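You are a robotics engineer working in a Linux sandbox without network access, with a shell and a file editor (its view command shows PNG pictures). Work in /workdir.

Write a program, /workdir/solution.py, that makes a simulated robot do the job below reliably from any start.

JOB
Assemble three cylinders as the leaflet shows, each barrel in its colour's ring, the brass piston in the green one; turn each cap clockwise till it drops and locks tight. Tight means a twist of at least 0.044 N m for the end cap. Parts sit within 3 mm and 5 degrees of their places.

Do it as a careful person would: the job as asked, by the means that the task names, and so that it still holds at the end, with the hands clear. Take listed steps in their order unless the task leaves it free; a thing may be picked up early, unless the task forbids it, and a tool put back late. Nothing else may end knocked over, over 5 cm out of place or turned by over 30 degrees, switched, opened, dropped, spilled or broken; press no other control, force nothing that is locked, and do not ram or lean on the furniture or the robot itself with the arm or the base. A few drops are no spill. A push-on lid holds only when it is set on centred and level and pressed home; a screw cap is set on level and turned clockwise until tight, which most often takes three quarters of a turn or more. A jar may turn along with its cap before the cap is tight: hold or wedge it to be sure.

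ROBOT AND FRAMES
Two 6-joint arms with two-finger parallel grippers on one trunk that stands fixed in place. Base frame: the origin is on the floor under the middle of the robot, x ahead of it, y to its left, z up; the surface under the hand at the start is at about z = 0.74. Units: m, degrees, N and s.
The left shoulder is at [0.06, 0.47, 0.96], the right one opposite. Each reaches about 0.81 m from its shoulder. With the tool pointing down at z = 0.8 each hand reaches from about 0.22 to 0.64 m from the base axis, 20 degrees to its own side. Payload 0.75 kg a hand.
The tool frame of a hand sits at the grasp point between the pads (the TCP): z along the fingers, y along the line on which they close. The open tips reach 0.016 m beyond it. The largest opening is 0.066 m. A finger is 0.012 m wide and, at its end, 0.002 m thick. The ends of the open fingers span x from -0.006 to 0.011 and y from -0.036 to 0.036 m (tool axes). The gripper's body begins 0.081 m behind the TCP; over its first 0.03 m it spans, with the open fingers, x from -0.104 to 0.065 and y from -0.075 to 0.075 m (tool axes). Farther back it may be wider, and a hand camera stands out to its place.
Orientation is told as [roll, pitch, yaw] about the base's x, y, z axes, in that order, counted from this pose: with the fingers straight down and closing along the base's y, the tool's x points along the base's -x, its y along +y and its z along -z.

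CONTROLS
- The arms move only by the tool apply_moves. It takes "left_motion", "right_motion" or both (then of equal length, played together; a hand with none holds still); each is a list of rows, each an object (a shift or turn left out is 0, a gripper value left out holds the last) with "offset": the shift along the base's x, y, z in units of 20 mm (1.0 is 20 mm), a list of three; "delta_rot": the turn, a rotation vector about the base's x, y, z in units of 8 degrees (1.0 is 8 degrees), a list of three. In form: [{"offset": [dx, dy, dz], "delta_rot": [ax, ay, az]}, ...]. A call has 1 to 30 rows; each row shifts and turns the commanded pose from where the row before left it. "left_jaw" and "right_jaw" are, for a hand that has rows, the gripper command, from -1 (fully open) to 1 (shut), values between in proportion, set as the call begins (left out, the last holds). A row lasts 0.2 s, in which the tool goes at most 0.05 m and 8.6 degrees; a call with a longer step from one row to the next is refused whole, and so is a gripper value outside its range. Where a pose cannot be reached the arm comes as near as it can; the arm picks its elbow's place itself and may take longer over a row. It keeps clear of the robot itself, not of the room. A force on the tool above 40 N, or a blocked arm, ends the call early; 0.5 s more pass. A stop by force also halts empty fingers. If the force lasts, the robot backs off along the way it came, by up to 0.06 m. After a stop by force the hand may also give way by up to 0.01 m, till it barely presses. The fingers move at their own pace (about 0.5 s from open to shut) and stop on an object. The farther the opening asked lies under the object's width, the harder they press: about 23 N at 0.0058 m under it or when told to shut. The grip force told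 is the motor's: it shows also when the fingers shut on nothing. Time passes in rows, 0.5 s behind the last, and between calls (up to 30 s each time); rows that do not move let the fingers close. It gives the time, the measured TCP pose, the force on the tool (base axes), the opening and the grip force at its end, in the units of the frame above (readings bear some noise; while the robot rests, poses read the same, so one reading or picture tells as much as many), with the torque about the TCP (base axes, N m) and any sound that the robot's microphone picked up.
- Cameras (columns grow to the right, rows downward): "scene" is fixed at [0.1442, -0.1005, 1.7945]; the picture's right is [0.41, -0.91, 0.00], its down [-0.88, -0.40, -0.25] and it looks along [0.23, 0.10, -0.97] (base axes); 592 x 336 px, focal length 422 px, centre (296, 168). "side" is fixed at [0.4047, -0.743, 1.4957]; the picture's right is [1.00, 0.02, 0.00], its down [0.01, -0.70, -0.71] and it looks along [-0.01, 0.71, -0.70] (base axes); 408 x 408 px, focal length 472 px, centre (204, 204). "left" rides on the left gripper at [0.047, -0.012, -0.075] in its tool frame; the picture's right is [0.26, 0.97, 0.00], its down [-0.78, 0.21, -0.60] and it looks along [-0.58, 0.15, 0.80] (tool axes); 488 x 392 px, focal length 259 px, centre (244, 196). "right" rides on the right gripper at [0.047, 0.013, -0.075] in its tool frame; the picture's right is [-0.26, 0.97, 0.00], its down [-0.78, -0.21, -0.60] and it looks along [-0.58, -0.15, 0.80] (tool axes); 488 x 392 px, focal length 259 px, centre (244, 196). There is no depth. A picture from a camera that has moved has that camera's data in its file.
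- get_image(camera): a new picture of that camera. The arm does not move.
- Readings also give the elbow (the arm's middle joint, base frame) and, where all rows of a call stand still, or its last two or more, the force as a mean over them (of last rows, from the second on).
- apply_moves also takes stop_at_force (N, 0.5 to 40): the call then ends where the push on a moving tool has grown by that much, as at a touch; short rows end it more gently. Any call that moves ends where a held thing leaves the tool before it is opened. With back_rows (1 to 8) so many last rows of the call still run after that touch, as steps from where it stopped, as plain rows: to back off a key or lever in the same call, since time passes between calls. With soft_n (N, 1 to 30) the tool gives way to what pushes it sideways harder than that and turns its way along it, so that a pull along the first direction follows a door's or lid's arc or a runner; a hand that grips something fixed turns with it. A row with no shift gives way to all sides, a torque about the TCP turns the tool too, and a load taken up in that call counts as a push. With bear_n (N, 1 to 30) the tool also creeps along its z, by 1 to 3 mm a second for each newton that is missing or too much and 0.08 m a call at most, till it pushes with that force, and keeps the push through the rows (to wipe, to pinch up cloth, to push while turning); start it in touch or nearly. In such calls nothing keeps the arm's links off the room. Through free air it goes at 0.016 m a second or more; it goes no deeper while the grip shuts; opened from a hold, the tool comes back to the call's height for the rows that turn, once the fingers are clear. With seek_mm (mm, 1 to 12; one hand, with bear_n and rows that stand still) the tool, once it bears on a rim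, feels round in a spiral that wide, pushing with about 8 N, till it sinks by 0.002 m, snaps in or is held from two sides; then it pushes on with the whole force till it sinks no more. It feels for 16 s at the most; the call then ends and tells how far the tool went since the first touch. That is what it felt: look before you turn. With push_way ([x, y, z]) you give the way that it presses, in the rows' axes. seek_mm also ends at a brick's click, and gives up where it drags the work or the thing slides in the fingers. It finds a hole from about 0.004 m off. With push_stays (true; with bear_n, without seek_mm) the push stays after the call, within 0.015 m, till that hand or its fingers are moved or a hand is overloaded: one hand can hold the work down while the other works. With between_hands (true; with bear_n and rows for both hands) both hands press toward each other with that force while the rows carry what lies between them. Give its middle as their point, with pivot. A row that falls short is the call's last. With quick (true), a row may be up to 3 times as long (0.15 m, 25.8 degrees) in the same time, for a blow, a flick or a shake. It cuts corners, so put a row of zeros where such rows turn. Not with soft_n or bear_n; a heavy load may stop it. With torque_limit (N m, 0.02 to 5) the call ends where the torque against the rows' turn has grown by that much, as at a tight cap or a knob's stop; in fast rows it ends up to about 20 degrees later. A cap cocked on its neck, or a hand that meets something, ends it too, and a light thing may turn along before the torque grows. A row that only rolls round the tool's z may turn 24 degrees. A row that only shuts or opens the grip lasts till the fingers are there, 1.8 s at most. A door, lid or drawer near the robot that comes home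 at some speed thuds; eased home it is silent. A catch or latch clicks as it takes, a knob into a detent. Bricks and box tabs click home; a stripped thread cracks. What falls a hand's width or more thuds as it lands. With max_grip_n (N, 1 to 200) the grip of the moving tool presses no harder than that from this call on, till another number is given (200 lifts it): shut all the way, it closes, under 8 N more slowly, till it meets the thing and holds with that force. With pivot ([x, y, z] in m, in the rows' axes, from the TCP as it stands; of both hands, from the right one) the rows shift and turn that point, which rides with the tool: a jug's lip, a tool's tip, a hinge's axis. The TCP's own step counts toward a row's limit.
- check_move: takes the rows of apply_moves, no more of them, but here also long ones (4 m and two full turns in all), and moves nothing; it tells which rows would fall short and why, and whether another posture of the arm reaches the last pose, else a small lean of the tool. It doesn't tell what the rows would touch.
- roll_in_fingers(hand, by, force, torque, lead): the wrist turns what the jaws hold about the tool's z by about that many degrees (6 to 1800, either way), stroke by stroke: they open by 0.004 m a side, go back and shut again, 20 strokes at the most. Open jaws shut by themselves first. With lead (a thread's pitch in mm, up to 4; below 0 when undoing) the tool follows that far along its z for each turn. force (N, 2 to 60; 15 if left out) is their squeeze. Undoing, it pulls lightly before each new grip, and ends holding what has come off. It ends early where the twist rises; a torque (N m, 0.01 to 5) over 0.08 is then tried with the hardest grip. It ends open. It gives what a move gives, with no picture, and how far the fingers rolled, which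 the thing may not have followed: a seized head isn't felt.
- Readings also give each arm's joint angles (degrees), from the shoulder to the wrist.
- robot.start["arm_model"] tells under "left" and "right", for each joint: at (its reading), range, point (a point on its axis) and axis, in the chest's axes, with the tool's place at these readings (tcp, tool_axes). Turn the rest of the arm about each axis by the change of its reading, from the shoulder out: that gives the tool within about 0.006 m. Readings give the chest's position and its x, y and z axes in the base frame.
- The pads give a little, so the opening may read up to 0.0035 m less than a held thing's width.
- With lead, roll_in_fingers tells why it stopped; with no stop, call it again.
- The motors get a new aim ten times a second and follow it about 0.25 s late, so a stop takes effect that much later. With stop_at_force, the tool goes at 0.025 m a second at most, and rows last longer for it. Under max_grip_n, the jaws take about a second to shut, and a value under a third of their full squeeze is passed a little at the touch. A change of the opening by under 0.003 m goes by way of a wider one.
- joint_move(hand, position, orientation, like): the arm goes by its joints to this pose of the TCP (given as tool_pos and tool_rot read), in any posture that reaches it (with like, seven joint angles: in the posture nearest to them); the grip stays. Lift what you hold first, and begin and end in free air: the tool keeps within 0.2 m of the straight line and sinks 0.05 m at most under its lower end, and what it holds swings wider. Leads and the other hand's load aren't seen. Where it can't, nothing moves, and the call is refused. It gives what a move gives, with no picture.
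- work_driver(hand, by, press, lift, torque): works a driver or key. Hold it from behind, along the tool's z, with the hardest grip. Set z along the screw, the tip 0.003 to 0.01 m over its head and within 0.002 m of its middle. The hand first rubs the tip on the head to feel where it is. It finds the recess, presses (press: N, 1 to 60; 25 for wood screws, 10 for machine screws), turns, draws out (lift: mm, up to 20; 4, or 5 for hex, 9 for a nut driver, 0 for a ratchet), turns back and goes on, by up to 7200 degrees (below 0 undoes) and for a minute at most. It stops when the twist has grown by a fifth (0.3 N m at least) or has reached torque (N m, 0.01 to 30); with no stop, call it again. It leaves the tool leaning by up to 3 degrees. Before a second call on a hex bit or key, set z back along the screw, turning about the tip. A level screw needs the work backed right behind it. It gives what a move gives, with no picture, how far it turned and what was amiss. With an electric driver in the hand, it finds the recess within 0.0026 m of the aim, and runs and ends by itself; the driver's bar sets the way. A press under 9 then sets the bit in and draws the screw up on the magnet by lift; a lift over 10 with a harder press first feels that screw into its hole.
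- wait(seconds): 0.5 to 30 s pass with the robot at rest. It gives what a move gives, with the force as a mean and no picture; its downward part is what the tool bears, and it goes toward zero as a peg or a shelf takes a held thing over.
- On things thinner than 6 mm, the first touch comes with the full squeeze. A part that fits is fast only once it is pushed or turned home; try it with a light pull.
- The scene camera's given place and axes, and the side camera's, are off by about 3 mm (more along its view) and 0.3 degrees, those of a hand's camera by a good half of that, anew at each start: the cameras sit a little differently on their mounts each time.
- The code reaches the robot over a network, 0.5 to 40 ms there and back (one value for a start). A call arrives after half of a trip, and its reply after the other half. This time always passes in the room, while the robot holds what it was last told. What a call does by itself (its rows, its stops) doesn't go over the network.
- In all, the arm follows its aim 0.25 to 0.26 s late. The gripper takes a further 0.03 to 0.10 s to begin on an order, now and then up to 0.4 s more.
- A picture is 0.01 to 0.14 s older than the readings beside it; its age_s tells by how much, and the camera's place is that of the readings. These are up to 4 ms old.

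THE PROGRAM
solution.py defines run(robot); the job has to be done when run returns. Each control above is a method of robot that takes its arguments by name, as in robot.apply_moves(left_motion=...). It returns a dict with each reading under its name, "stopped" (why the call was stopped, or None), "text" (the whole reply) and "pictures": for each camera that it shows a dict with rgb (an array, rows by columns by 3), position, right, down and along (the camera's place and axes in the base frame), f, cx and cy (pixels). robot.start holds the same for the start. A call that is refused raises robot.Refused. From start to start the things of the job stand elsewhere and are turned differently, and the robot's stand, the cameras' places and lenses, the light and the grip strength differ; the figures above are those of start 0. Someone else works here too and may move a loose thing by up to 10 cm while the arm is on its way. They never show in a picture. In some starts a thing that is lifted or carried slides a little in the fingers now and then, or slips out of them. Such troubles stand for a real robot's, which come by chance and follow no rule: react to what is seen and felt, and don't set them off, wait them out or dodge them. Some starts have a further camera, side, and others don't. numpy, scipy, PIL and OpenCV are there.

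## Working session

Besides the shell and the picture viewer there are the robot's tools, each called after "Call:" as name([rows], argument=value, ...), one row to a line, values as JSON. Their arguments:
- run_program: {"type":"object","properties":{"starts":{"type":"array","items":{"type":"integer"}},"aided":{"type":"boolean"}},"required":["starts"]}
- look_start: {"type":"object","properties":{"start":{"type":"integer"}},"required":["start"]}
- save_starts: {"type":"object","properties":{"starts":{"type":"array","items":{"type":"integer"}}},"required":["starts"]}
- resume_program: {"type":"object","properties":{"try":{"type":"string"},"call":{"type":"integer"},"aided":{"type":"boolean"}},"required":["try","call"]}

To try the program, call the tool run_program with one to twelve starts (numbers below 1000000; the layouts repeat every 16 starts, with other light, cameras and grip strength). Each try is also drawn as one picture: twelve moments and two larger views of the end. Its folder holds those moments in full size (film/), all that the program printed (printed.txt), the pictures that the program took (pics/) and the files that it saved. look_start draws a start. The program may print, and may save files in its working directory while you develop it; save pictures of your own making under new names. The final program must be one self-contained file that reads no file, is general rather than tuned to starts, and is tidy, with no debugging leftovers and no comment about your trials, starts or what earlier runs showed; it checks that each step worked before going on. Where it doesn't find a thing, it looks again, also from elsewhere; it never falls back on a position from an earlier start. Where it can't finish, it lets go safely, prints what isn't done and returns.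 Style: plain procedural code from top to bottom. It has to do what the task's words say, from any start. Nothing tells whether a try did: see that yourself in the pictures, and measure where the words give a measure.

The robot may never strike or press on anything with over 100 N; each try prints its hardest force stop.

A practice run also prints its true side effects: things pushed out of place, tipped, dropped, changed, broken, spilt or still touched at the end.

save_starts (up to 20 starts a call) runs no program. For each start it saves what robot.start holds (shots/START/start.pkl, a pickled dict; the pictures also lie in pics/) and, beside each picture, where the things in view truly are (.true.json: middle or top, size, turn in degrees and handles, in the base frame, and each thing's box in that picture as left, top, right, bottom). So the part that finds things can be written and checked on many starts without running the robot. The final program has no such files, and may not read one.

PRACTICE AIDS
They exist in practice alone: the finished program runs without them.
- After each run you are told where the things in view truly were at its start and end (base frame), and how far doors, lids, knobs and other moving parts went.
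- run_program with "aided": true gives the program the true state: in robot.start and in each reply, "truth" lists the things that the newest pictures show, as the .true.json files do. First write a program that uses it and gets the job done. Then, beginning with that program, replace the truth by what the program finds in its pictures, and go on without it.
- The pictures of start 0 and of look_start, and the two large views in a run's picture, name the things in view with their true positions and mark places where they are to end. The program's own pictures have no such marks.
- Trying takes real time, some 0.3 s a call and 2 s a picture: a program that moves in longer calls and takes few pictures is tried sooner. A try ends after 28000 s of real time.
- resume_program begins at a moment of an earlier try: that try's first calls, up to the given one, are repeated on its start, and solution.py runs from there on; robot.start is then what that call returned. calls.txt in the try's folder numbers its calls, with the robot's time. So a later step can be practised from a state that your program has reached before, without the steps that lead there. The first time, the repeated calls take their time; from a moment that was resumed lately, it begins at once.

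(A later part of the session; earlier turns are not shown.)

```bash
cd /workdir; sed -n 330,880p solution.py
```

```text
def barrel_shape(bore):
    rims = [(20, 0), (20, 25), (12.55, 23.4), (bore, 23.4)]
    return make_shape([circle(*rim) for rim in rims],
                      [(0, 20, 17.7, 0, 25), (0, 12.55, bore, 0, 23.4), (0, 20, -1, 0, 3)], [(20, 0, 25)])


def piston_shape(disc):
    rims = [(disc, 0), (disc, 4.2), (3.75, 22), (1.5, 22)]
    return make_shape([circle(radius, z, count=int(8 * radius)) for radius, z in rims],
                      [(0, disc, -1, 0, 4.2), (0, 3.75, -1, 0, 22)], [(disc, 0, 4.2), (3.75, 4.2, 22)])


def jig_shape():
    edges, tubes = [], []
    for y in (-81, 0, 81):
        edges += [circle(27.2, 7.8, y), circle(27.2, 0, y), circle(20.7, 6.45, y), circle(20.7, 0, y)]
        tubes += [(y, 27.2, 22.05, -1, 7.8), (y, 27.2, 20.7, -1, 6.45)]
    for side in (-1, 1):
        edges += [segment((40 * side, -126, 0), (40 * side, 126, 0), 50),
                  segment((-40, 126 * side, 0), (40, 126 * side, 0), 16)]
    return make_shape(edges, tubes)


SHAPES = {
    "jig": jig_shape(),
    "yellow barrel": barrel_shape(10.5), "green barrel": barrel_shape(8.5), "white barrel": barrel_shape(10.5),
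    "red piston": piston_shape(10), "brass piston": piston_shape(8),
    "spring": make_shape([circle(7.5, 0), circle(7.5, 16)], [(0, 7.7, 6.3, 0, 16)], [(7.5, 0, 16)]),
    "cap": make_shape([circle(20.27, 5), circle(20.27, 8), circle(5, 8)], [(0, 20.27, 5, 5, 8)]),
}
COIL = np.array([rot_z(2 * np.pi * turns) @ (7, 0, np.interp(turns, (0, 0.7, 3.8, 4.5), (0.4, 0.9, 15.1, 15.6)))
                 for turns in np.linspace(0, 4.5, 91)]) * MM
# How far a part leans when it has fallen over.
FALLEN = {"red piston": 109 * DEG, "brass piston": 103 * DEG, "spring": 90 * DEG}
PLATE, STAND = 14 * MM, 20 * MM
RING_PITCH = 81 * MM
RINGS = {"yellow": 1, "green": 0, "white": -1}
# Radius and height of each kind of part.
SIZES = {kind: (shape["tubes"][:, 1].max(), shape["tubes"][:, 4].max()) for kind, shape in SHAPES.items()}
# Half the depth, half the width and the height of the leaflet, which stands like a tent.
LEAFLET = np.array([96.5, 210, 265]) * MM
# One finger in the tool frame, in millimetres, with y counted outward from its pad.
FINGER_EDGES = [((0, 0, 16.6), (5, 0, 16.1), 10), ((-1.3, 0.1, 14.8), (-21, 5.64, -40), 40),
                ((9.9, 4.15, 12), (16.2, 18.8, -20), 30)]
FINGER_CORNERS = np.array([(9.5, 0, 16.3), (-1.2, 0, 16.6), (9.5, 2.6, 16.3), (-1.2, 2.6, 16.6), (-21, 5.6, -40),
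                           (18.8, 6, -37), (19.5, 26.6, -37), (-21, 27, -40), (-28, 6, -60), (-28, 30, -60)])
KNUCKLE_CORNERS = np.array([(18.8, 6, -36), (19.5, 27, -36), (27, 5.5, -45), (27, 27, -44), (-28, 6, -60),
                            (-28, 30, -60), (27, 5.5, -62), (27, 30, -62)])
# The fingers' red, green and blue in a picture without a colour cast.
FINGER_COLOUR = np.array([30, 31.5, 33.3])


def ring_pose(jig, ring):
    return jig @ frame((0, RINGS[ring] * RING_PITCH, 0))


def has_fallen(pose):
    return lean(pose) > 60 * DEG


def lowest(kind, pose):
    """The height of a part's lowest point."""
    return carry(pose, SHAPES[kind]["edges"][:, :3])[:, 2].min()


def on_finger(points, side, opening):
    return (np.asarray(points) + (0, opening / 2 / MM, 0)) * (1, side, 1)


def outline(shape, eye):
    """The edges of a shape and the outlines of its walls, seen from a place in its own frame."""
    pieces = [shape["edges"]]
    for radius, bottom, top in shape["walls"]:
        if length(eye[:2]) > 1.5 * radius * MM:
            for side in (-1, 1):
                angle = np.arctan2(eye[1], eye[0]) + side * np.arccos(radius * MM / length(eye[:2]))
                x, y = radius * np.cos(angle), radius * np.sin(angle)
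                count = int((top - bottom) * length(eye[:2]) / length(eye) / 1.5) + 1
                pieces.append(segment((x, y, bottom), (x, y, top), count))
    return np.vstack(pieces)


def hidden(points, eye, tubes):
    """Which points lie behind one of the tubes, seen from the eye."""
    skin = 0.12 * MM
    ray = eye - points
    rise = np.where(abs(ray[:, 2]) < 1e-9, 1e-9, ray[:, 2])
    a = (ray[:, :2] ** 2).sum(1) + 1e-15
    behind = np.zeros(len(points), bool)
    for y, outer, inner, bottom, top in tubes:
        start = points[:, :2] - (0, y)
        b, c = (start * ray[:, :2]).sum(1), (start ** 2).sum(1)
        enter, leave = np.sort(np.clip((np.array([[bottom + skin], [top - skin]]) - points[:, 2]) / rise, 0, 1), 0)
        nearest, first, last = (a * t * t + 2 * b * t + c for t in (np.clip(-b / a, enter, leave), enter, leave))
        behind |= (leave > enter) & (nearest < (outer - skin) ** 2) & (np.sqrt(np.maximum(first, last)) > inner + skin)
    return behind


# ---------------------------------------------------------------- pictures

def camera_pose(picture):
    axes = np.column_stack([picture["right"], picture["down"], picture["along"]])
    return frame(picture["position"], Rotation.from_matrix(axes).as_matrix())


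def make_view(picture, camera):
    image = cv2.GaussianBlur(picture["rgb"].astype(np.float32), (0, 0), 0.6)
    clear = np.zeros(image.shape[:2], np.float32)
    clear[4:-4, 4:-4] = 1
    return {"image": image, "clear": clear, "camera": camera, "f": picture["f"],
            "middle": np.array([picture["cx"], picture["cy"]]) - 0.5}


def project(view, points):
    local = carry(invert(view["camera"]), points)
    return local[..., :2] / np.maximum(local[..., 2:], 2 * MM) * view["f"] + view["middle"]


def sample(image, pixels):
    """The image's values at pixel places of any array shape; zero outside it."""
    flat = pixels.reshape(-1, 2).astype(np.float32)
    padded = np.vstack([flat, np.zeros((1024 - len(flat) % 1024, 2), np.float32)]).reshape(-1, 1024, 2)
    values = cv2.remap(image, padded, None, cv2.INTER_LINEAR).reshape((-1,) + image.shape[2:])
    return values[:len(flat)].reshape(pixels.shape[:-1] + image.shape[2:])


def balance_colours(view):
    """Takes out the colour cast that shows on the grey fingers."""
    grey = np.median(view["image"][4:-4:3, 4:-4:3][view["clear"][4:-4:3, 4:-4:3] == 0], 0)
    gain = (FINGER_COLOUR / (grey + 1)) ** 0.7
    view["image"] *= np.float32(gain / gain[1])


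def hand_view(arm):
    """A new picture from the hand, with the fingers masked out and the colours balanced."""
    picture = arm["robot"].get_image(camera=arm["hand"])["pictures"][arm["hand"]]
    tool = true_pose(arm)
    view = dict(make_view(picture, tool @ arm["mount"]), tool=tool, arm=arm, q=arm["q"], held=arm["held"])
    for side, corners in itertools.product((-1, 1), (FINGER_CORNERS, KNUCKLE_CORNERS)):
        pixels = project(view, carry(tool, on_finger(corners, side, arm["opening"]) * MM))
        hull = cv2.convexHull(np.round(pixels).astype(np.int32))
        cv2.fillConvexPoly(view["clear"], hull, 0)
        cv2.polylines(view["clear"], [hull], True, 0, 7)
    balance_colours(view)
    return view


def visible_edges(view, shape, pose, blockers=()):
    """The outline points that a view should show: in the base frame, in pixels, and their normals."""
    eye = view["camera"][:3, 3]
    edges = outline(shape, carry(invert(pose), eye))
    points = carry(pose, edges[:, :3])
    pixels = project(view, points)
    along = project(view, carry(pose, edges[:, :3] + 0.1 * MM * edges[:, 3:])) - pixels
    normals = along[:, ::-1] * (1, -1) / (length(along)[:, None] + 1e-12)
    shown = sample(view["clear"], pixels) > 0.99
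    for other, place in [(shape, pose), *blockers]:
        shown &= ~hidden(carry(invert(place), points), carry(invert(place), eye), other["tubes"])
    return points[shown], pixels[shown], normals[shown]


def edge_map(view):
    """Strength of the picture's edges, from 0 to 1, times the cosine and sine of their doubled angle."""
    if view.get("edges") is None:
        dx, dy = (cv2.Sobel(view["image"], cv2.CV_32F, *order, scale=1 / 8) for order in ((1, 0), (0, 1)))
        doubled = np.dstack([(dx * dx - dy * dy).sum(2), 2 * (dx * dy).sum(2)])
        strength = np.sqrt(length(doubled))[..., None] + 1e-6
        view["edges"] = (doubled / (strength * (strength + 6))).astype(np.float32)
    return view["edges"]


def edge_match(view, pixels, normals):
    """How well the picture's edges agree with these, from -1 to 1 at each pixel."""
    doubled = np.stack([normals[..., 0] ** 2 - normals[..., 1] ** 2, 2 * normals[..., 0] * normals[..., 1]], -1)
    return (sample(edge_map(view), pixels) * doubled).sum(-1) * sample(view["clear"], pixels)


def level_shifts(reach, pitch):
    """A grid of level shifts; the reach is one number, or one for x and one for y."""
    counts = (np.broadcast_to(reach, 2) / pitch).astype(int)
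    return grid(*[np.arange(-count, count + 1) * pitch for count in counts], [0])


def sweep(view, shape, pose, reach, blockers=()):
    """The pose, shifted on the level by up to reach, at which the shape's outline matches best."""
    points, _, normals = visible_edges(view, shape, pose, blockers)
    shifts = level_shifts(reach, 1.5 * length(pose[:3, 3] - view["camera"][:3, 3]) / view["f"])
    score = edge_match(view, project(view, points + shifts[:, None]), normals).sum(1)
    return frame(shifts[np.argmax(score - length(shifts))]) @ pose


def edges_near(view, pixels, normals, reach):
    """For each pixel, the distance along its normal to the likeliest edge within reach, or nan."""
    steps = np.arange(-reach - 1, reach + 1.01, 0.5)
    probes = pixels[:, None] + steps[:, None] * normals[:, None]
    aside = (normals[:, ::-1] * (1, -1))[:, None]
    profile = sum(sample(view["image"], probes + k * aside) for k in (-1, 0, 1)) / 3
    slope = length(profile[:, 2:] - profile[:, :-2])
    before, here, after = slope[:, :-2], slope[:, 1:-1], slope[:, 2:]
    peak = (here > before) & (here >= after) & (here > 4) & (sample(view["clear"], probes[:, 2:-2]) > 0.5)
    offsets = steps[2:-2] + 0.25 * (before - after) / np.minimum(before - 2 * here + after, -1e-6)
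    merit = peak * here * np.exp(-0.5 * (steps[2:-2] / (0.6 * reach)) ** 2)
    return np.where(peak.any(1), offsets[np.arange(len(pixels)), merit.argmax(1)], np.nan)


def pixel_slopes(view, points, normals, pivot):
    """Movement of each point along its normal in the picture, for a shift and a turn about the pivot."""
    local = carry(invert(view["camera"]), points)
    depth = local[:, 2:]
    way = np.hstack([normals, -(normals * local[:, :2]).sum(1, keepdims=True) / depth]) * view["f"] / depth
    way = way @ view["camera"][:3, :3].T
    return np.hstack([way, np.cross(points - pivot, way)])


def fit_shape(view, shape, pose, spread, blockers=(), reaches=(4, 3, 2, 2)):
    """Fits a pose to the picture's edges; spread tells how far it may shift (mm) and turn (degrees).

    Gives the pose, the share of the outline that was found, and the information matrix of the fit.
    """
    prior = np.diag(1 / (np.array(spread) * np.repeat([MM, DEG], 3)) ** 2)
    total, share, information = np.zeros(6), 0.0, np.zeros((6, 6))
    for reach in reaches:
        current = nudged(pose, total)
        points, pixels, normals = visible_edges(view, shape, current, blockers)
        if len(points) < 12:
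            return pose, 0.0, np.zeros((6, 6))
        offsets = edges_near(view, pixels, normals, reach)
        found = np.isfinite(offsets)
        slopes = pixel_slopes(view, points[found], normals[found], current[:3, 3])
        target = offsets[found] + slopes @ total
        for scale in np.linspace(reach / 2, reach / 5, 6):
            weight = 1 / (1 + ((target - slopes @ total) / scale) ** 2)
            information = slopes.T @ (slopes * weight[:, None])
            total = np.linalg.solve(information + prior, slopes.T @ (weight * target))
        share = np.sum(abs(target - slopes @ total) < 0.7) / len(points)
    return nudged(pose, total), share, information


def darkness(view, size):
    """How much darker each pixel is than its surroundings, for things thinner than size pixels."""
    if size not in view:
        bright = view["image"] @ np.float32([0.15, 0.35, 0.5])
        disc = cv2.getStructuringElement(cv2.MORPH_ELLIPSE, (size, size))
        around = cv2.morphologyEx(bright, cv2.MORPH_CLOSE, disc)
        view[size] = (around - bright) / (around + 12) * view["clear"]
    return view[size]


def coil_match(view, pose):
    """Correlation between the dark lines in the picture and a spring drawn at this pose."""
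    middle = carry(pose, (0, 0, 8 * MM))
    scale = view["f"] * MM / max(carry(invert(view["camera"]), middle)[2], 0.05)
    half = int(14 * scale) + 2
    corner = np.round(project(view, middle)).astype(int) - half
    window = np.s_[corner[1]:corner[1] + 2 * half, corner[0]:corner[0] + 2 * half]
    clear = view["clear"][window] > 0
    if corner.min() < 0 or clear.shape != (2 * half, 2 * half) or clear.mean() < 0.4:
        return 0.0
    drawn = np.zeros((6 * half, 6 * half), np.uint8)
    wire = np.round(((project(view, carry(pose, COIL)) - corner) * 3 + 1) * 16).astype(np.int32)
    cv2.polylines(drawn, [wire], False, 255, max(1, round(3 * scale - 1)), cv2.LINE_AA, 4)
    drawn = cv2.resize(drawn, clear.shape, interpolation=cv2.INTER_AREA).astype(np.float32)
    a, b = cv2.GaussianBlur(drawn, (0, 0), 0.9)[clear], darkness(view, 4 * int(1.5 * scale) + 5)[window][clear]
    return float(np.mean((a - a.mean()) * b) / ((a.std() + 1) * np.hypot(b.std(), 0.02)))


def fit_spring(view, pose, spread, reach):
    """Fits a spring's pose within reach of a guess; gives the pose and how well it matches."""
    scale = view["f"] * MM / length(pose[:3, 3] - view["camera"][:3, 3])
    shifts = level_shifts(reach, 1.2 * MM / scale)
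    guesses = []
    for angle in np.arange(0, 360, 45) * DEG:
        turned = pose @ frame(axes=rot_z(angle))
        dark = sample(darkness(view, 4 * int(1.5 * scale) + 5), project(view, carry(turned, COIL) + shifts[:, None]))
        guesses.append(frame(shifts[np.sqrt(dark).mean(1).argmax()]) @ turned)
    guess = max(guesses, key=lambda p: coil_match(view, p)) @ frame((0, 0, 8 * MM))
    spread = np.r_[np.array(spread) * np.repeat([MM, DEG], 3), 10]

    def placed(x):
        return nudged(guess, x[:6]) @ frame((0, 0, -8 * MM), rot_z(x[6]))

    def merit(x):
        return coil_match(view, placed(x)) - 0.004 * np.sum((x / spread) ** 2)

    ray = guess[:3, 3] - view["camera"][:3, 3]
    moves = np.vstack([np.diag(np.minimum(spread, [0.6 * MM] * 3 + [4 * DEG] * 3 + [25 * DEG])),
                       np.r_[2 * MM * ray / length(ray), np.zeros(4)]])
    best = np.zeros(7)
    for size in (1, 1, 1, 1, 0.5, 0.5, 0.5, 0.25, 0.25):
        for move in moves * size:
            best = max((best, best + move, best - move), key=merit)
    return placed(best), coil_match(view, placed(best))


def locate(view, kind, pose, reach, spread, blockers=()):
    """A part's pose near a guess, and how sure the match is, from 0 to 1."""
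    if kind == "spring":
        return fit_spring(view, pose, spread, reach)
    if "piston" in kind:
        shade = np.log(view["image"].sum(2) + 24) / 2
        view = dict(view, image=100 * np.dstack([tint(view).real, tint(view).imag, shade]), edges=None)
    return fit_shape(view, SHAPES[kind], sweep(view, SHAPES[kind], pose, reach, blockers), spread, blockers)[:2]


# ---------------------------------------------------------------- calibration

def calibrate_camera(arm):
    """Finds how the camera sits on its mount from the edges of the open fingers."""
    edges = [segment(on_finger(start, side, arm["opening"]), on_finger(end, side, arm["opening"]), count)
             for side in (-1, 1) for start, end, count in FINGER_EDGES]
    picture = arm["robot"].get_image(camera=arm["hand"])["pictures"][arm["hand"]]
    view = make_view(picture, arm["mount"])
    points, _, normals = visible_edges(view, make_shape(edges), frame())
    shifts = grid(*[np.arange(-5, 5.1, 0.5) * MM] * 3)
    score = edge_match(view, project(view, points[::3] + shifts[:, None]), normals[::3]).sum(1)
    fingers, share, _ = fit_shape(view, make_shape(edges), frame(shifts[score.argmax()]), (2, 2, 2, 0.02, 0.02, 0.02))
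    if share > 0.6:
        arm.update({"mount": invert(fingers) @ arm["mount"], "camera known": True})


def learn_errors(arm, view, jig, seen, information):
    """Refits the arm's errors to all its sightings of the jig; the newest count most."""
    tool = jig @ invert(seen) @ view["tool"]
    to_jig = np.eye(6)
    to_jig[:3, 3:] = np.cross(jig[:3, 3] - tool[:3, 3], np.eye(3))
    scatter = np.linalg.inv(to_jig.T @ information @ to_jig + np.eye(6))
    arm["sightings"].append((view["q"], tool, scatter + np.diag(np.repeat([0.7 * MM, 0.25 * DEG], 3) ** 2)))
    for _ in range(2):
        normal, pull = np.diag(ERROR_SPREAD ** -2.0), -arm["errors"] / ERROR_SPREAD ** 2
        for q, pose, spread in arm["sightings"][-40:]:
            joints = jacobian(q + joint_error(arm, q))
            slopes = np.hstack([joints, -joints * jacobian(q)[2], np.eye(6)[:, :3]])
            weighted = slopes.T @ np.linalg.inv(spread)
            normal += weighted @ slopes
            pull += weighted @ step_between(true_pose(arm, q), pose)
        arm["errors"] = arm["errors"] + np.linalg.solve(normal, pull)


# ---------------------------------------------------------------- finding things

CELL = 2 * MM
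FIELD = np.stack(np.meshgrid(np.arange(0.14, 0.86, CELL), np.arange(-0.56, 0.56, CELL), [TABLE], indexing="ij"),
                 -1)[:, :, 0]
# Hue in degrees, narrowness, and the saturation at which a colour counts fully.
COLOURS = {"red": (-7, 2, 0.5), "cap": (51, 3, 0.4), "brass": (65, 1.2, 0.15), "yellow": (83, 2.5, 0.3),
           "green": (154, 1.5, 0.3), "mat": (-139, 1, 0.3)}


def tint(view):
    """Each pixel's colour regardless of its brightness, as a complex number."""
    if "tint" not in view:
        r, g, b = np.log(view["image"] + 8).transpose(2, 0, 1)
        view["tint"] = r - g + 1j * (g - b)
    return view["tint"]


def colour_map(view, colour):
    """How much each pixel looks like the colour, from 0 to 1."""
    if colour not in view:
        if colour == "white":
            value = np.minimum((0.22 - abs(tint(view))) / 0.08, (view["image"][..., 1] - 100) / 40)
        else:
            hue, narrowness, full = COLOURS[colour]
            turned = tint(view) * np.complex64(np.exp(-1j * hue * DEG))
            value = (turned.real - narrowness * abs(turned.imag)) / full
        view[colour] = np.clip(value, 0, 1) * view["clear"]
    return view[colour]


def zone_kernel(*zones):
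    """A filter for maps of the field that adds up the means of round zones (weight, inner, outer radius)."""
    half = int(max(zone[2] for zone in zones) / CELL) + 1
    radius = np.hypot(*np.mgrid[-half:half + 1, -half:half + 1]) * CELL
    masks = [(weight, (radius >= inner) & (radius < outer)) for weight, inner, outer in zones]
    return sum(weight * mask / mask.sum() for weight, mask in masks)


def find_jig(view):
    """The jig's pose, from a green and a yellow ring one pitch apart, or None."""
    pixels = project(view, FIELD + (0, 0, PLATE + 7 * MM))
    kernel = zone_kernel((1, 20 * MM, 28 * MM), (-1, 0, 15 * MM), (-1, 32 * MM, 36 * MM))
    green, yellow = (cv2.filter2D(np.sqrt(sample(colour_map(view, colour), pixels)), -1, kernel).ravel()
                     for colour in ("green", "yellow"))
    places = FIELD.reshape(-1, 3) + (0, 0, PLATE)
    middle = places[green.argmax()]
    yellow *= abs(length(places - middle) - RING_PITCH) < 8 * MM
    if green.max() < 0.25 or yellow.max() < 0.3:
        return None
    return frame(middle, rot_z(bearing(places[yellow.argmax()] - middle) - np.pi / 2))


def find_leaflet(views, jig):
    """The leaflet's pose, as that of the white sheet that stands out best against the mat."""
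    depth, width, height = LEAFLET
    slope = np.array([[depth, 0, height] / np.hypot(depth, height), [0, 1, 0]])
    best = np.array([jig[0, 3] + 0.3, jig[1, 3], 0])
    for pitch, count in ((16 * MM, 12), (6 * MM, 4), (3 * MM, 3)):
        border = [np.vstack([grid([inset], np.linspace(-0.95, 0.95, 16) * width),
                             grid(np.linspace(0.02, 0.15, 8), [inset - width, width - inset])]) @ slope - (depth, 0, 0)
                  for inset in (pitch + 2 * MM, -pitch - 2 * MM)]
        steps = np.arange(-count, count + 1) * pitch
        places = grid(best[0] + steps, best[1] + steps, [TABLE])
        turns = best[2] + steps / width * 0.7
        score = np.zeros((len(turns), len(places)))
        for view, (i, turn) in itertools.product(views, enumerate(turns)):
            contrast = colour_map(view, "white") - colour_map(view, "mat")
            inside, outside = (sample(contrast, project(view, points @ rot_z(turn).T + places[:, None])).sum(1)
                               for points in border)
            score[i] += inside - outside
        i, j = np.unravel_index(score.argmax(), score.shape)
        best = np.r_[places[j, :2], turns[i]]
    return frame((*best[:2], TABLE), rot_z(best[2]))


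def cover(view, mask, points, border=1):
    """Blanks in a mask of the picture all that lies among these points."""
    hull = cv2.convexHull(np.round(np.clip(project(view, points), -20000, 20000)).astype(np.int32))
    cv2.fillConvexPoly(mask, hull, 0)
    cv2.polylines(mask, [hull], True, 0, border)


def likeness(view, kind):
    """How much each pixel looks like a part of this kind, from 0 to 1."""
    size = 4 * int(2 * view["f"] * MM / (view["camera"][2, 3] - TABLE)) + 7
    if kind == "spring":
        others = sum(colour_map(view, colour) for colour in ("red", "cap", "brass", "green", "white"))
        lit = cv2.morphologyEx(view["image"][..., 2], cv2.MORPH_CLOSE, np.ones((size, size))) > 65
        plain = np.clip(1 - cv2.blur(others, (size, size)), 0.3, 1)
        return np.clip(4 * darkness(view, size) - 0.15, 0, 1) * lit * plain
    if kind == "white barrel":
        white = cv2.morphologyEx(colour_map(view, "white"), cv2.MORPH_CLOSE, np.ones((size, size)))
        return white * np.clip(8 * darkness(view, size), 0, 1.5)
    return colour_map(view, kind.split()[0])


def ground(world, kind, place):
    """The height at which a part would stand here. Till all the stand's places are known, any cap is on one."""
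    if np.all(abs(carry(invert(world["jig"]), place)[:2]) < (0.04, 0.126)):
        return TABLE + PLATE
    on_stand = any(length(pose[:2, 3] - place[:2]) < 25 * MM for pose in world["stand"])
    return TABLE + STAND * (on_stand or (kind == "cap" and len(world["stand"]) < len(RINGS)))


def is_ringed(view, pose):
    """Whether a thin dark line runs all round the place of a spring, with nothing coloured inside."""
    middle = carry(pose, (0, 0, 8 * MM))
    scale = view["f"] * MM / max(carry(invert(view["camera"]), middle)[2], 0.05)
    pixels = project(view, middle) + scale * np.arange(4, 12, 0.5)[:, None, None] * circle(1, 0, count=36)[:, :2] / MM
    shown = sample(view["clear"], pixels).min(0) > 0.99
    dark = sample(darkness(view, 4 * int(scale / 2) + 5), pixels).max(0)
    coloured = sum(sample(colour_map(view, colour), pixels[:6]).mean() for colour in ("red", "brass", "cap"))
    return shown.mean() > 0.4 and np.percentile(dark[shown], 10) > 0.045 and coloured < 0.15


def silhouette_match(view, kind, pose):
    """Correlation of a piston's silhouette with its colour and a lack of blue, times the share that is in view."""
    bare, far = np.ones((2, *view["clear"].shape), np.uint8)
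    for (radius, bottom, top), (mask, more) in itertools.product(SHAPES[kind]["walls"], ((bare, 0), (far, 7))):
        rims = np.vstack([circle(radius + more, z) for z in (bottom - more, top + more)])
        cover(view, mask, carry(pose, rims[:, :3]))
    share = sample(view["clear"], project(view, carry(pose, SHAPES[kind]["edges"][:, :3]))).mean()
    if share < 0.5:
        return 0.0
    near = (far == 0) & (view["clear"] > 0)
    a, b = 1 - bare[near], colour_map(view, kind.split()[0])[near] - view["image"][near][:, 2] / 100
    return float(share * np.mean((a - a.mean()) * b) / (a.std() * np.hypot(b.std(), 0.1) + 1e-6))


def looks_right(view, kind, pose):
    """Whether a part's top has its colour."""
    if kind == "spring":
        return has_fallen(pose) or is_ringed(view, pose)
    radius, height = np.array(SIZES[kind]) / MM
    if has_fallen(pose):
        face = segment((0, 0, 2), (0, 0, height - 1), 20)
    else:
        face = circle(radius - 2, 4.2) if "piston" in kind else circle(18.8, height)
    pixels = project(view, carry(pose, face[:, :3]))
    return sample(colour_map(view, kind.split()[0]), pixels).sum() > 0.45 * sample(view["clear"], pixels).sum()


def depth_spread(kind):
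    """How far a fit may move a part along the line of sight; the distance of a small part hardly shows."""
    return 1.0 if SIZES[kind][0] > 15 * MM else 0.05


def leaning(kind, pose, yaw, cant):
    """The pose of a part that rests in the same place, but leans by cant toward the bearing yaw."""
    axes = rot_z(yaw) @ rot_y(cant) @ rot_z(bearing(pose[:, 0]) - yaw)
    canted = frame(carry(pose, (0, 0, 6 * MM)) - 6 * MM * axes[:, 2], axes)
    return raised(canted, lowest(kind, pose) - lowest(kind, canted))


def locate_upright(view, kind, guess, reach):
    return locate(view, kind, guess, reach, (4, 4, depth_spread(kind), 0.5, 0.5, 0.01))


def locate_fallen(view, kind, guess, reach):
    """Locates a part that lies on its side; a piston is judged by its silhouette, as its edges are dim."""
    fits = [locate(view, kind, leaning(kind, guess, yaw, FALLEN[kind]), reach, (4, 4, 0.05, 0.5, 0.5, 15))
            for yaw in YAWS[::2]]
    if "piston" in kind:
        fits = [(pose, silhouette_match(view, kind, pose)) for pose, _ in fits]
    return max(fits, key=lambda fit: fit[1])


def locate_anyhow(view, kind, guess, reach):
    """Locates a part that may also be propped up on the white edge of the jig or the tray, or may have fallen over."""
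    pose, score = locate_upright(view, kind, leaning(kind, guess, 0, 0) if has_fallen(guess) else guess, reach)
    beside = project(view, pose[:3, 3] + circle(SIZES[kind][0] / MM + 3, 0)[:, :3])
    fits = [(pose, score)]
    if score < 0.75 and ("piston" not in kind or sample(colour_map(view, "white"), beside).mean() > 0.05):
        fits += [locate(view, kind, leaning(kind, pose, yaw, 18 * DEG), 4 * MM,
                        (5, 5, depth_spread(kind), 10, 10, 0.01)) for yaw in YAWS[::6]]
    if score < 0.6 and kind in FALLEN:
        fallen = locate_fallen(view, kind, guess, reach)
        if fallen[1] > 0.63 and (kind == "spring" or fallen[1] > silhouette_match(view, kind, pose)):
            fits.append(fallen)
    return max(fits, key=lambda fit: fit[1] + 0.1 * (fit is fits[0]))


def spot_parts(world, view, kind, locator):
    """The loose parts of one kind that a view seems to show."""
    radius, height = SIZES[kind]
    marks = likeness(view, kind).astype(np.float32)
    cover(view, marks, carry(world["leaflet"], LEAFLET * [(x, y, 1 - abs(x)) for x in (-1, 0, 1) for y in (-1, 1)]))
    for part in world["fitted"]:
        cover(view, marks, carry(part["pose"], SHAPES[part["kind"]]["edges"][:, :3]), 3)
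    for ring in RINGS if radius < 15 * MM else ():
        cover(view, marks, carry(ring_pose(world["jig"], ring), circle(28, 4)[:, :3]), 3)
    middle = FIELD + (0, 0, STAND / 2 * (kind == "cap") + height * (0.3 if "piston" in kind else 0.6))
    kernel = zone_kernel((1, 0, radius), (-1.5, radius + 7 * MM, radius + 13 * MM))
    response = cv2.filter2D(sample(marks, project(view, middle)), -1, kernel)
    eye = view["camera"][:3, 3]
    response *= (length(FIELD - world["jig"][:3, 3]) < 0.46) & (length(FIELD - eye) < 1.6 * (eye[2] - TABLE))
    peaks = (response > 0.2) & (response == cv2.dilate(response, np.ones((15, 15))))
    parts = []
    for place in middle[peaks][np.argsort(-response[peaks])][:12]:
        guess = frame((*place[:2], ground(world, kind, place)))
        pose, score = locator(view, kind, guess, 0.75 * radius)
        if looks_right(view, kind, pose):
            parts.append({"kind": kind, "pose": pose, "score": score, "range": length(place - eye)})
    return parts


# ---------------------------------------------------------------- planning

YAWS = np.arange(0, 360, 10) * DEG
TILTS = np.array([-40, -34, -27, -20, -10, 0, 10, 20, 30, 36, 42, 47, 52, 57]) * DEG
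SIGHT = np.array([-0.44, 0, 0.9])
HOPELESS = 60.0
```

```bash
cd /workdir; sed -n 880,1260p solution.py
```

```text
HOPELESS = 60.0
BODY = np.vstack([grid([-104, -62], np.linspace(-75, 75, 5), [-95, -140]),
                  grid([-20, 22, 65], np.linspace(-75, 75, 5), [-81]), grid([38, 60], [-24, 0, 24], [-68]),
                  grid([-40, 40], [-40, 40], [-160, -230])]) * MM
FINGER = np.vstack([tip + np.linspace(0, 1, 9)[:, None] ** 1.6 * np.subtract(root, tip) for tip, root in [
    ((-1.2, 0, 16.6), (-21, 5.6, -40)), ((-1.2, 2.6, 16.6), (-21, 27, -40)), ((4, 2.6, 16.5), (0, 27, -40)),
    ((10, 2.6, 16.4), (20, 27, -40)), ((10, 0, 16.4), (20, 6, -40))]])
# An obstacle is an upright box with rounded corners: x, y, yaw, half length, half width, radius, top.
ROBOT_STAND = (-0.33, 0, 0, 0.5, 1, 0, TABLE + 0.09)
# The robot keeps these points of its hand this far from its stand.
KNUCKLES, KEEP_OFF = np.array([(0, 30, -45), (0, -30, -45)]) * MM, 43 * MM


def box(pose, half_length, half_width, radius, height):
    return (*pose[:2, 3], bearing(pose[:, 0]), half_length, half_width, radius, pose[2, 3] + height)


def obstacles(world, but=None):
    """All that stands on the table, but for the parts at one place."""
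    boxes = [ROBOT_STAND]
    if world["jig"] is not None:
        boxes += [box(world["jig"], 0.04, 0.126, 0, 0)]
        boxes += [box(ring_pose(world["jig"], ring), 0, 0, 27.2 * MM, 7.8 * MM) for ring in RINGS]
    if world["leaflet"] is not None:
        boxes += [box(world["leaflet"], LEAFLET[0] * (1 - level), LEAFLET[1], 0, LEAFLET[2] * (level + 0.1))
                  for level in np.arange(0, 1, 0.1)]
    boxes += [box(pose, 0, 0, 30 * MM, 0) for pose in world["stand"]]
    for part in world["loose"] + world["fitted"]:
        if but is None or length(part["pose"][:2, 3] - but[:2]) > 6 * MM:
            size = SIZES[part["kind"]]
            boxes += [box(part["pose"], 0, 0, size[0], size[1])]
    return np.array(boxes)


def gap(points, boxes):
    """The least distance between the points and the boxes; below zero if a point is inside one."""
    x, y, yaw, half_length, half_width, radius, top = boxes.T
    dx, dy = points[:, :1] - x, points[:, 1:2] - y
    a = abs(dx * np.cos(yaw) + dy * np.sin(yaw)) - half_length
    b = abs(dy * np.cos(yaw) - dx * np.sin(yaw)) - half_width
    beside = np.hypot(np.maximum(a, 0), np.maximum(b, 0)) + np.minimum(np.maximum(a, b), 0) - radius
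    return np.maximum(beside, points[:, 2:] - top).min()


def finger_gap(pose, opening, boxes):
    return gap(carry(pose, np.vstack([on_finger(FINGER, side, opening) for side in (-1, 1)]) * MM), boxes)


def body_gap(pose, boxes):
    points = carry(pose, BODY)
    return min(gap(points, boxes), points[:, 2].min() - TABLE - 8 * MM)


def stand_gap(arm, q):
    return gap(carry(forward(arm["hand"], q), KNUCKLES), np.array([ROBOT_STAND])) - KEEP_OFF


def hand_pose(place, yaw, tilt, back=0.0):
    """The pose that pinches at the place, or stands back from it along the camera's line of sight.

    The fingers close on the level; with a tilt below zero the camera is on the upper side.
    """
    axes = rot_z(yaw) @ rot_y(np.pi - tilt)
    return frame(place - axes @ (PINCH + back * SIGHT), axes)


def strain(arm, pose, opening, boxes):
    """How awkward a pose is: a stretched arm, a straight wrist, joints near their ends, little room."""
    q = joints_for(arm, pose)
    spare = np.minimum(q - JOINT_LOW, JOINT_HIGH - q) / DEG
    if spare.min() < 0:
        return HOPELESS
    lacks = np.r_[(np.array([10, 9.5, 31, 30, 23, 12]) - spare) / (5, 3, 12, 20, 9, 6),
                  (7 - finger_gap(pose, opening, boxes) / MM) / 2, (20 - body_gap(pose, boxes) / MM) / 4,
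                  (12 - stand_gap(arm, q) / MM) / 4,
                  [4 - length(q - failed) / (10 * DEG) for failed in arm["shunned"]]]
    return min(np.sum(np.maximum(lacks, 0) ** 2) + 0.2 * q[3] ** 2, HOPELESS)


def detour(arm, pose):
    return 0.15 * abs(inverse(arm["hand"], pose) - arm["q"]).max() + 0.3 * arm["parked"]


def route(arm, goal, boxes):
    """Joints that lead up, across and down to the goal, as low as is clear of the obstacles."""
    start = true_pose(arm, arm["aim"])
    margin = 0.015 if arm["held"] is None else 0.03
    best_room, best_path = -1.0, None
    for height, inward in sorted(grid([0.07, 0.09, 0.12, 0.17, 0.32], [0, 0.06, 0.12]), key=sum):
        ends = [raised(pose, max(TABLE + height - pose[2, 3], 0)) for pose in (start, goal)]
        first, last = (within_range([joints_for(arm, low), joints_for(arm, high)])[1]
                       for low, high in zip((start, goal), ends))
        poses = []
        for t in np.linspace(0, 1, len(poses_between(arm["hand"], first, last)) + 2):
            pose = true_pose(arm, first + t * (last - first))
            pose[:3, 3] -= inward * np.sin(np.pi * t) * outward(arm, pose[:3, 3])[:, 0]
            pose[2, 3] = (1 - t) * ends[0][2, 3] + t * ends[1][2, 3]
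            poses.append(pose)
        path = np.unwrap([joints_for(arm, pose) for pose in poses], axis=0)
        room = min(min(finger_gap(pose, arm["opening"], boxes) - margin, body_gap(pose, boxes) - 0.02)
                   for pose in poses[1:-1])
        room -= max(np.max(JOINT_LOW - path), np.max(path - JOINT_HIGH), 3 * DEG) - 3 * DEG
        if room > best_room:
            best_room, best_path = room, path
        if room >= 0:
            break
    return best_path


def travel(world, arm, goal, opening=None):
    """Takes the hand to a pose in free air, with the other arm out of the way."""
    for other in world["arms"]:
        if other is not arm:
            park(world, other)
    arm["parked"] = False
    follow_route(world, arm, goal, opening)


def follow_route(world, arm, goal, opening=None):
    across = route(arm, goal, obstacles(world))
    up = line(arm, true_pose(arm, arm["aim"]), true_pose(arm, across[0]), 0.02)
    down = line(arm, true_pose(arm, across[-1]), goal, 0.015)
    drive(arm, [*up, *across, *down], **({} if opening is None else jaw_order(arm, opening)))


def park(world, arm):
    if not arm["parked"]:
        follow_route(world, arm, hand_pose(np.array([0.36, 0.44 * SIDES[arm["hand"]], TABLE + 0.29]), 0, 0))
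        arm["parked"] = True


def viewpoint(world, arms, place, back, yaws=YAWS[::2], tilts=TILTS, best_tilt=-27 * DEG):
    """The arm and the pose that suit best for a look at the place."""
    boxes = obstacles(world)
    options = []
    for arm, yaw, tilt in itertools.product(arms, yaws, tilts):
        pose = hand_pose(place, yaw, tilt, back)
        cost = strain(arm, pose, FULL_OPENING, boxes) + detour(arm, pose) + 3 * abs(tilt - best_tilt)
        options.append((cost, arm, pose))
    cost, arm, pose = min(options, key=lambda option: option[0])
    return (arm, pose) if cost < HOPELESS / 3 else (None, None)


# ---------------------------------------------------------------- looking round

# Places on the left arm's side that are looked at from high up; the right arm's are their mirror images.
OVERVIEW = [(0.42, 0), (0.31, 0.26), (0.6, 0.29)]
# Looks at the jig from unlike postures: shift along it, distance, yaw from the shoulder's bearing, tilt.
PROBES = [(0.04, 0.13, -140, -35), (0.06, 0.06, 155, -25), (0.04, 0.07, 50, 25), (0.06, 0.1, -10, 10)]


def blockers_in(world, view):
    """The fitted parts and the part in the hand, as shapes and poses."""
    parts = [(SHAPES[part["kind"]], part["pose"]) for part in world["fitted"] if part["kind"] != "spring"]
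    if view["held"] is not None:
        parts.append((SHAPES[view["held"]["kind"]], view["tool"] @ view["held"]["pose"]))
    return parts


def reckon_camera(view):
    """Places a hand view anew, by what is now known of its arm's errors."""
    view["tool"] = true_pose(view["arm"], view["q"])
    view["camera"] = view["tool"] @ view["arm"]["mount"]


def is_believable(world, jig):
    """Whether the jig is seen no farther from its place than an arm's errors can explain."""
    shift, turn = length(step_between(world["jig"], jig).reshape(2, 3))
    return shift < 0.09 and turn < 20 * DEG


def is_calibrated(arm):
    return len(arm["sightings"]) >= 5


def sight_jig(world, view):
    """Gives the jig's pose as a hand view shows it, or None, and learns the arm's errors from it.

    While those are known only roughly, the jig is sought more widely and must match better.
    """
    reckon_camera(view)
    arm, blockers, shape = view["arm"], blockers_in(world, view), SHAPES["jig"]
    rough = not is_calibrated(arm)
    guesses, reach = [world["jig"]], 8 * MM if rough else 4 * MM
    if not arm["sightings"]:
        guesses, reach = [world["jig"] @ frame(axes=rot_z(turn * DEG)) for turn in (-5, 0, 5)], 30 * MM
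    found = find_jig(view) if rough else None
    if found is not None and is_believable(world, found):
        guesses.append(found)
    guesses = [sweep(view, shape, guess, reach, blockers) for guess in guesses
               if len(visible_edges(view, shape, guess, blockers)[0]) >= (300 if rough else 120)]
    if not guesses:
        return None
    spread, reaches = ((20, 20, 20, 5, 5, 5), (6, 4, 3, 2, 2)) if rough else ((4, 4, 4, 1.5, 1.5, 1.5), (3, 3, 2, 2))
    seen, share, information = max((fit_shape(view, shape, guess, spread, blockers, reaches) for guess in guesses),
                                   key=lambda fit: fit[1])
    if share < (0.68 if rough else 0.55):
        return None
    learn_errors(arm, view, world["jig"], seen, information)
    seen = invert(view["tool"]) @ seen
    reckon_camera(view)
    return view["tool"] @ seen


def look(world, arm):
    view = hand_view(arm)
    view["jig"] = sight_jig(world, view)
    return view


def look_at(world, arms, place, back, **choice):
    """Goes to look at a place with one of these arms; gives the view, or None if the place is out of reach."""
    arm, pose = viewpoint(world, arms, np.array(place), back, **choice)
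    if arm is None:
        return None
    travel(world, arm, pose, FULL_OPENING)
    if not arm["camera known"]:
        calibrate_camera(arm)
    return hand_view(arm) if world["jig"] is None else look(world, arm)


def scene_view(world):
    """A new picture from the fixed camera. Until the jig is found, it is looked for in that."""
    picture = world["robot"].get_image(camera="scene")["pictures"]["scene"]
    view = make_view(picture, camera_pose(picture))
    guess = find_jig(view) if world["jig"] is None else None
    if guess is not None:
        world["jig"] = fit_shape(view, SHAPES["jig"], guess, (5, 5, 0.1, 0.01, 0.01, 3), reaches=(3, 2, 2))[0]
    return view


def doubt(world, part):
    """How much surer a find must be, where such a part has been gone for in vain."""
    return 0.12 * sum(kind == part["kind"] and length(place - part["pose"][:2, 3]) < 12 * MM
                      for kind, place in world["misses"])


def note_parts(world, view):
    """Adds what a view shows to the list of loose parts; of two that overlap, the surer one stays."""
    for kind in sorted({kind for kind, _ in steps_left(world)}):
        for part in spot_parts(world, view, kind, locate_upright):
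            rivals = [other for other in world["loose"] if length(other["pose"][:2, 3] - part["pose"][:2, 3])
                      < max(SIZES[kind][0] + SIZES[other["kind"]][0] - 4 * MM, 18 * MM * (other["kind"] == kind))]
            needed = [other["score"] + (part["range"] - other["range"]) * (other["kind"] == kind) for other in rivals]
            if part["score"] > max([(0.48 if kind == "spring" else 0.6) + doubt(world, part), *needed]):
                forget(world, *rivals)
                world["loose"].append(part)


def forget(world, *parts):
    for group in ("loose", "fitted"):
        world[group] = [other for other in world[group] if not any(other is part for part in parts)]


def probe_jig(world, arm):
    """Looks at the jig from unlike postures, till the arm's errors are known well; gives the views."""
    side, views = SIDES[arm["hand"]], []
    for turn in (0, -40, 40):
        for shift, back, yaw, tilt in PROBES:
            place = world["jig"][:3, 3] + (0, shift * side, 0)
            yaws = bearing(place - SHOULDER[arm["hand"]]) + side * (yaw + turn + np.arange(-20, 21, 10)) * DEG
            views.append(look_at(world, [arm], place, back, yaws=yaws, best_tilt=tilt * DEG))
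        if is_calibrated(arm):
            return views
    raise RuntimeError(f"the {arm['hand']} camera does not make out the jig")


def survey(world):
    """Finds the jig, the leaflet, the mat and the parts, and learns the errors of both arms."""
    for arm in world["arms"]:
        hold_here(arm)
        park(world, arm)
    scene, views = scene_view(world), []
    for arm, (x, y) in itertools.product(world["arms"], OVERVIEW):
        views.append(look_at(world, [arm], (x, y * SIDES[arm["hand"]], TABLE), 0.29))
        if world["jig"] is None:
            scene_view(world)
    views = [view for view in views if view]
    if world["jig"] is None:
        guesses = [guess for guess in map(find_jig, views) if guess is not None]
        if not guesses:
            raise RuntimeError("the jig is nowhere to be seen")
        world["jig"] = nudged(guesses[0], np.median([step_between(guesses[0], guess) for guess in guesses], 0))
    for view in views:
        sight_jig(world, view)
    world["leaflet"] = find_leaflet([scene, *views], world["jig"])
    for arm in world["arms"][::-1]:
        views += probe_jig(world, arm)
    for view in filter(None, views):
        reckon_camera(view)
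        note_parts(world, view)
        world["mat"] += sample(colour_map(view, "mat") - 0.65 * view["clear"], project(view, FIELD))
    world["stand"] = [part["pose"] for part in world["loose"] if part["kind"] == "cap"]


def loose_parts(world, kind):
    return [part for part in world["loose"] if part["kind"] == kind]


def look_round(world, kind, place):
    """Notes the parts that show round a place, and looks closer where a part of this kind merely seems to be."""
    view = look_at(world, world["arms"], place, 0.2)
    if view is None:
        return
    note_parts(world, view)
    hints = [part for part in spot_parts(world, view, kind, locate_anyhow) if part["score"] > 0.3 + doubt(world, part)]
    for hint in sorted(hints, key=lambda part: -part["score"])[:2]:
        if not loose_parts(world, kind):
            view = look_at(world, world["arms"], hint["pose"][:3, 3], 0.06)
            if view and examine(view, hint, 10 * MM) and looks_right(view, kind, hint["pose"]):
                world["loose"].append(hint)


def search(world, kind):
    """Looks for a part: first round the place where one was lost, then all over the table."""
    jig = world["jig"][:3, 3]
    places = list(grid([jig[0] - 0.14, jig[0] + 0.16], jig[1] + np.linspace(-0.36, 0.36, 5), [TABLE]))
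    places.sort(key=lambda place: length(place - world["lost at"]))
    for place in [(*world["lost at"][:2], TABLE), *places]:
        look_round(world, kind, place + 0.06 * (world["vain searches"] > 0) * rot_z(2.4 * world["vain searches"])[:, 0])
        if loose_parts(world, kind):
            return
    world["misses"].clear()
    world["vain searches"] += 1
    raise RuntimeError(f"no {kind} is to be seen")


def examine(view, part, reach):
    """Refits a loose part's pose to a close view, and tells whether its shape is there."""
    pose, score = locate_anyhow(view, part["kind"], part["pose"], reach)
    if score > 0.38:
        part.update(pose=pose, score=score, range=0.0)
    return score > 0.38


def turned_to_gap(view, barrel):
    """A barrel's pose with its x axis through one of the three dark gaps between its ledges."""
    points = circle(16.5, 25, count=72)[:, :3]
    pixels = project(view, carry(barrel, points))
    shown = sample(view["clear"], pixels) > 0.99
    angle, light = bearing(points.T)[shown], np.log(sample(view["image"], pixels).sum(1) + 20)[shown]
    waves = np.column_stack([wave(k * angle) for k in (3, 1, 0) for wave in (np.cos, np.sin)])
    third = np.linalg.lstsq(waves, light, rcond=None)[0][:2]
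    return barrel @ frame(axes=rot_z(bearing(-third) / 3))


def turned_to_lug(view, cap):
    """A cap's pose with its x axis through one of the three lugs that show under its rim from the side."""
    points = circle(16.5, 0.3, count=120)[:, :3]
    eye = carry(invert(cap), view["camera"][:3, 3])
    pixels = project(view, carry(cap, points))
    angle = bearing(points.T)
    shown = (np.cos(angle - bearing(eye)) > 0.3) & (sample(view["clear"], pixels) > 0.99)
    shown &= ~hidden(points, eye, np.array([(0, 20.6, -1, 5, 8)]) * MM)
    orange = sample(view["image"], pixels)[shown] @ (1, 0, -1)
    turns = np.arange(0, 120, 2) * DEG
    lugs = np.cos(3 * (angle[shown] - turns[:, None])) > np.cos(33 * DEG)
    return cap @ frame(axes=rot_z(turns[np.argmax(lugs @ (orange - np.percentile(orange, 70)))]))


# ---------------------------------------------------------------- picking up and setting down

# For each sort of part, in millimetres: the fingertips' height on it, its width there, and the grip in newtons.
GRIPS = {"barrel": (14, 39.2, 200), "piston": (13.5, 7, 200), "spring": (9.5, 14.7, 8), "cap": (3.5, 39.2, 200)}
# In millimetres above the jig's plate: the mouth that a part enters, and the seat on which it ends.
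MOUTHS = {"barrel": 7.8, "piston": 23.4, "spring": 23.4, "cap": 25}
SEATS = {"barrel": 0, "piston": 2.5, "spring": 7, "cap": 21}
# The tilt of the hand at which each sort is handled best.
BEST_TILTS = {"barrel": -20 * DEG, "piston": -20 * DEG, "spring": -25 * DEG, "cap": 5 * DEG}
TIPS = np.array([(10, 0, 16.4), (-1.2, 0, 16.6)]) * MM
PAD_CORNERS = np.array([(10, 0, 16.4), (-6, 0, 16.4)]) * MM
LIGHT_GRIP = 3
RELAY_COST = 4.0
SLIDES = np.array([0, 3, 6, 9]) * MM
# For fitting a part in the fingers: the spread, the swings in degrees that are tried, the margin by which
# a slide or a swing must match better, and the least match that is trusted.
IN_HAND = {"barrel": ((1.5, 0.6, 1, 1, 4, 1), [0], 0.06, 0.35),
           "piston": ((1.5, 0.12, 0.05, 0.05, 4, 0.05), [0], 0.12, 0.35),
           "spring": ((1.5, 0.5, 0.05, 4, 8, 0.05), [0, -15, 15], 0.05, 0.64),
           "cap": ((1.5, 0.6, 1, 1, 4, 1), [0], 0.06, 0.35)}
```

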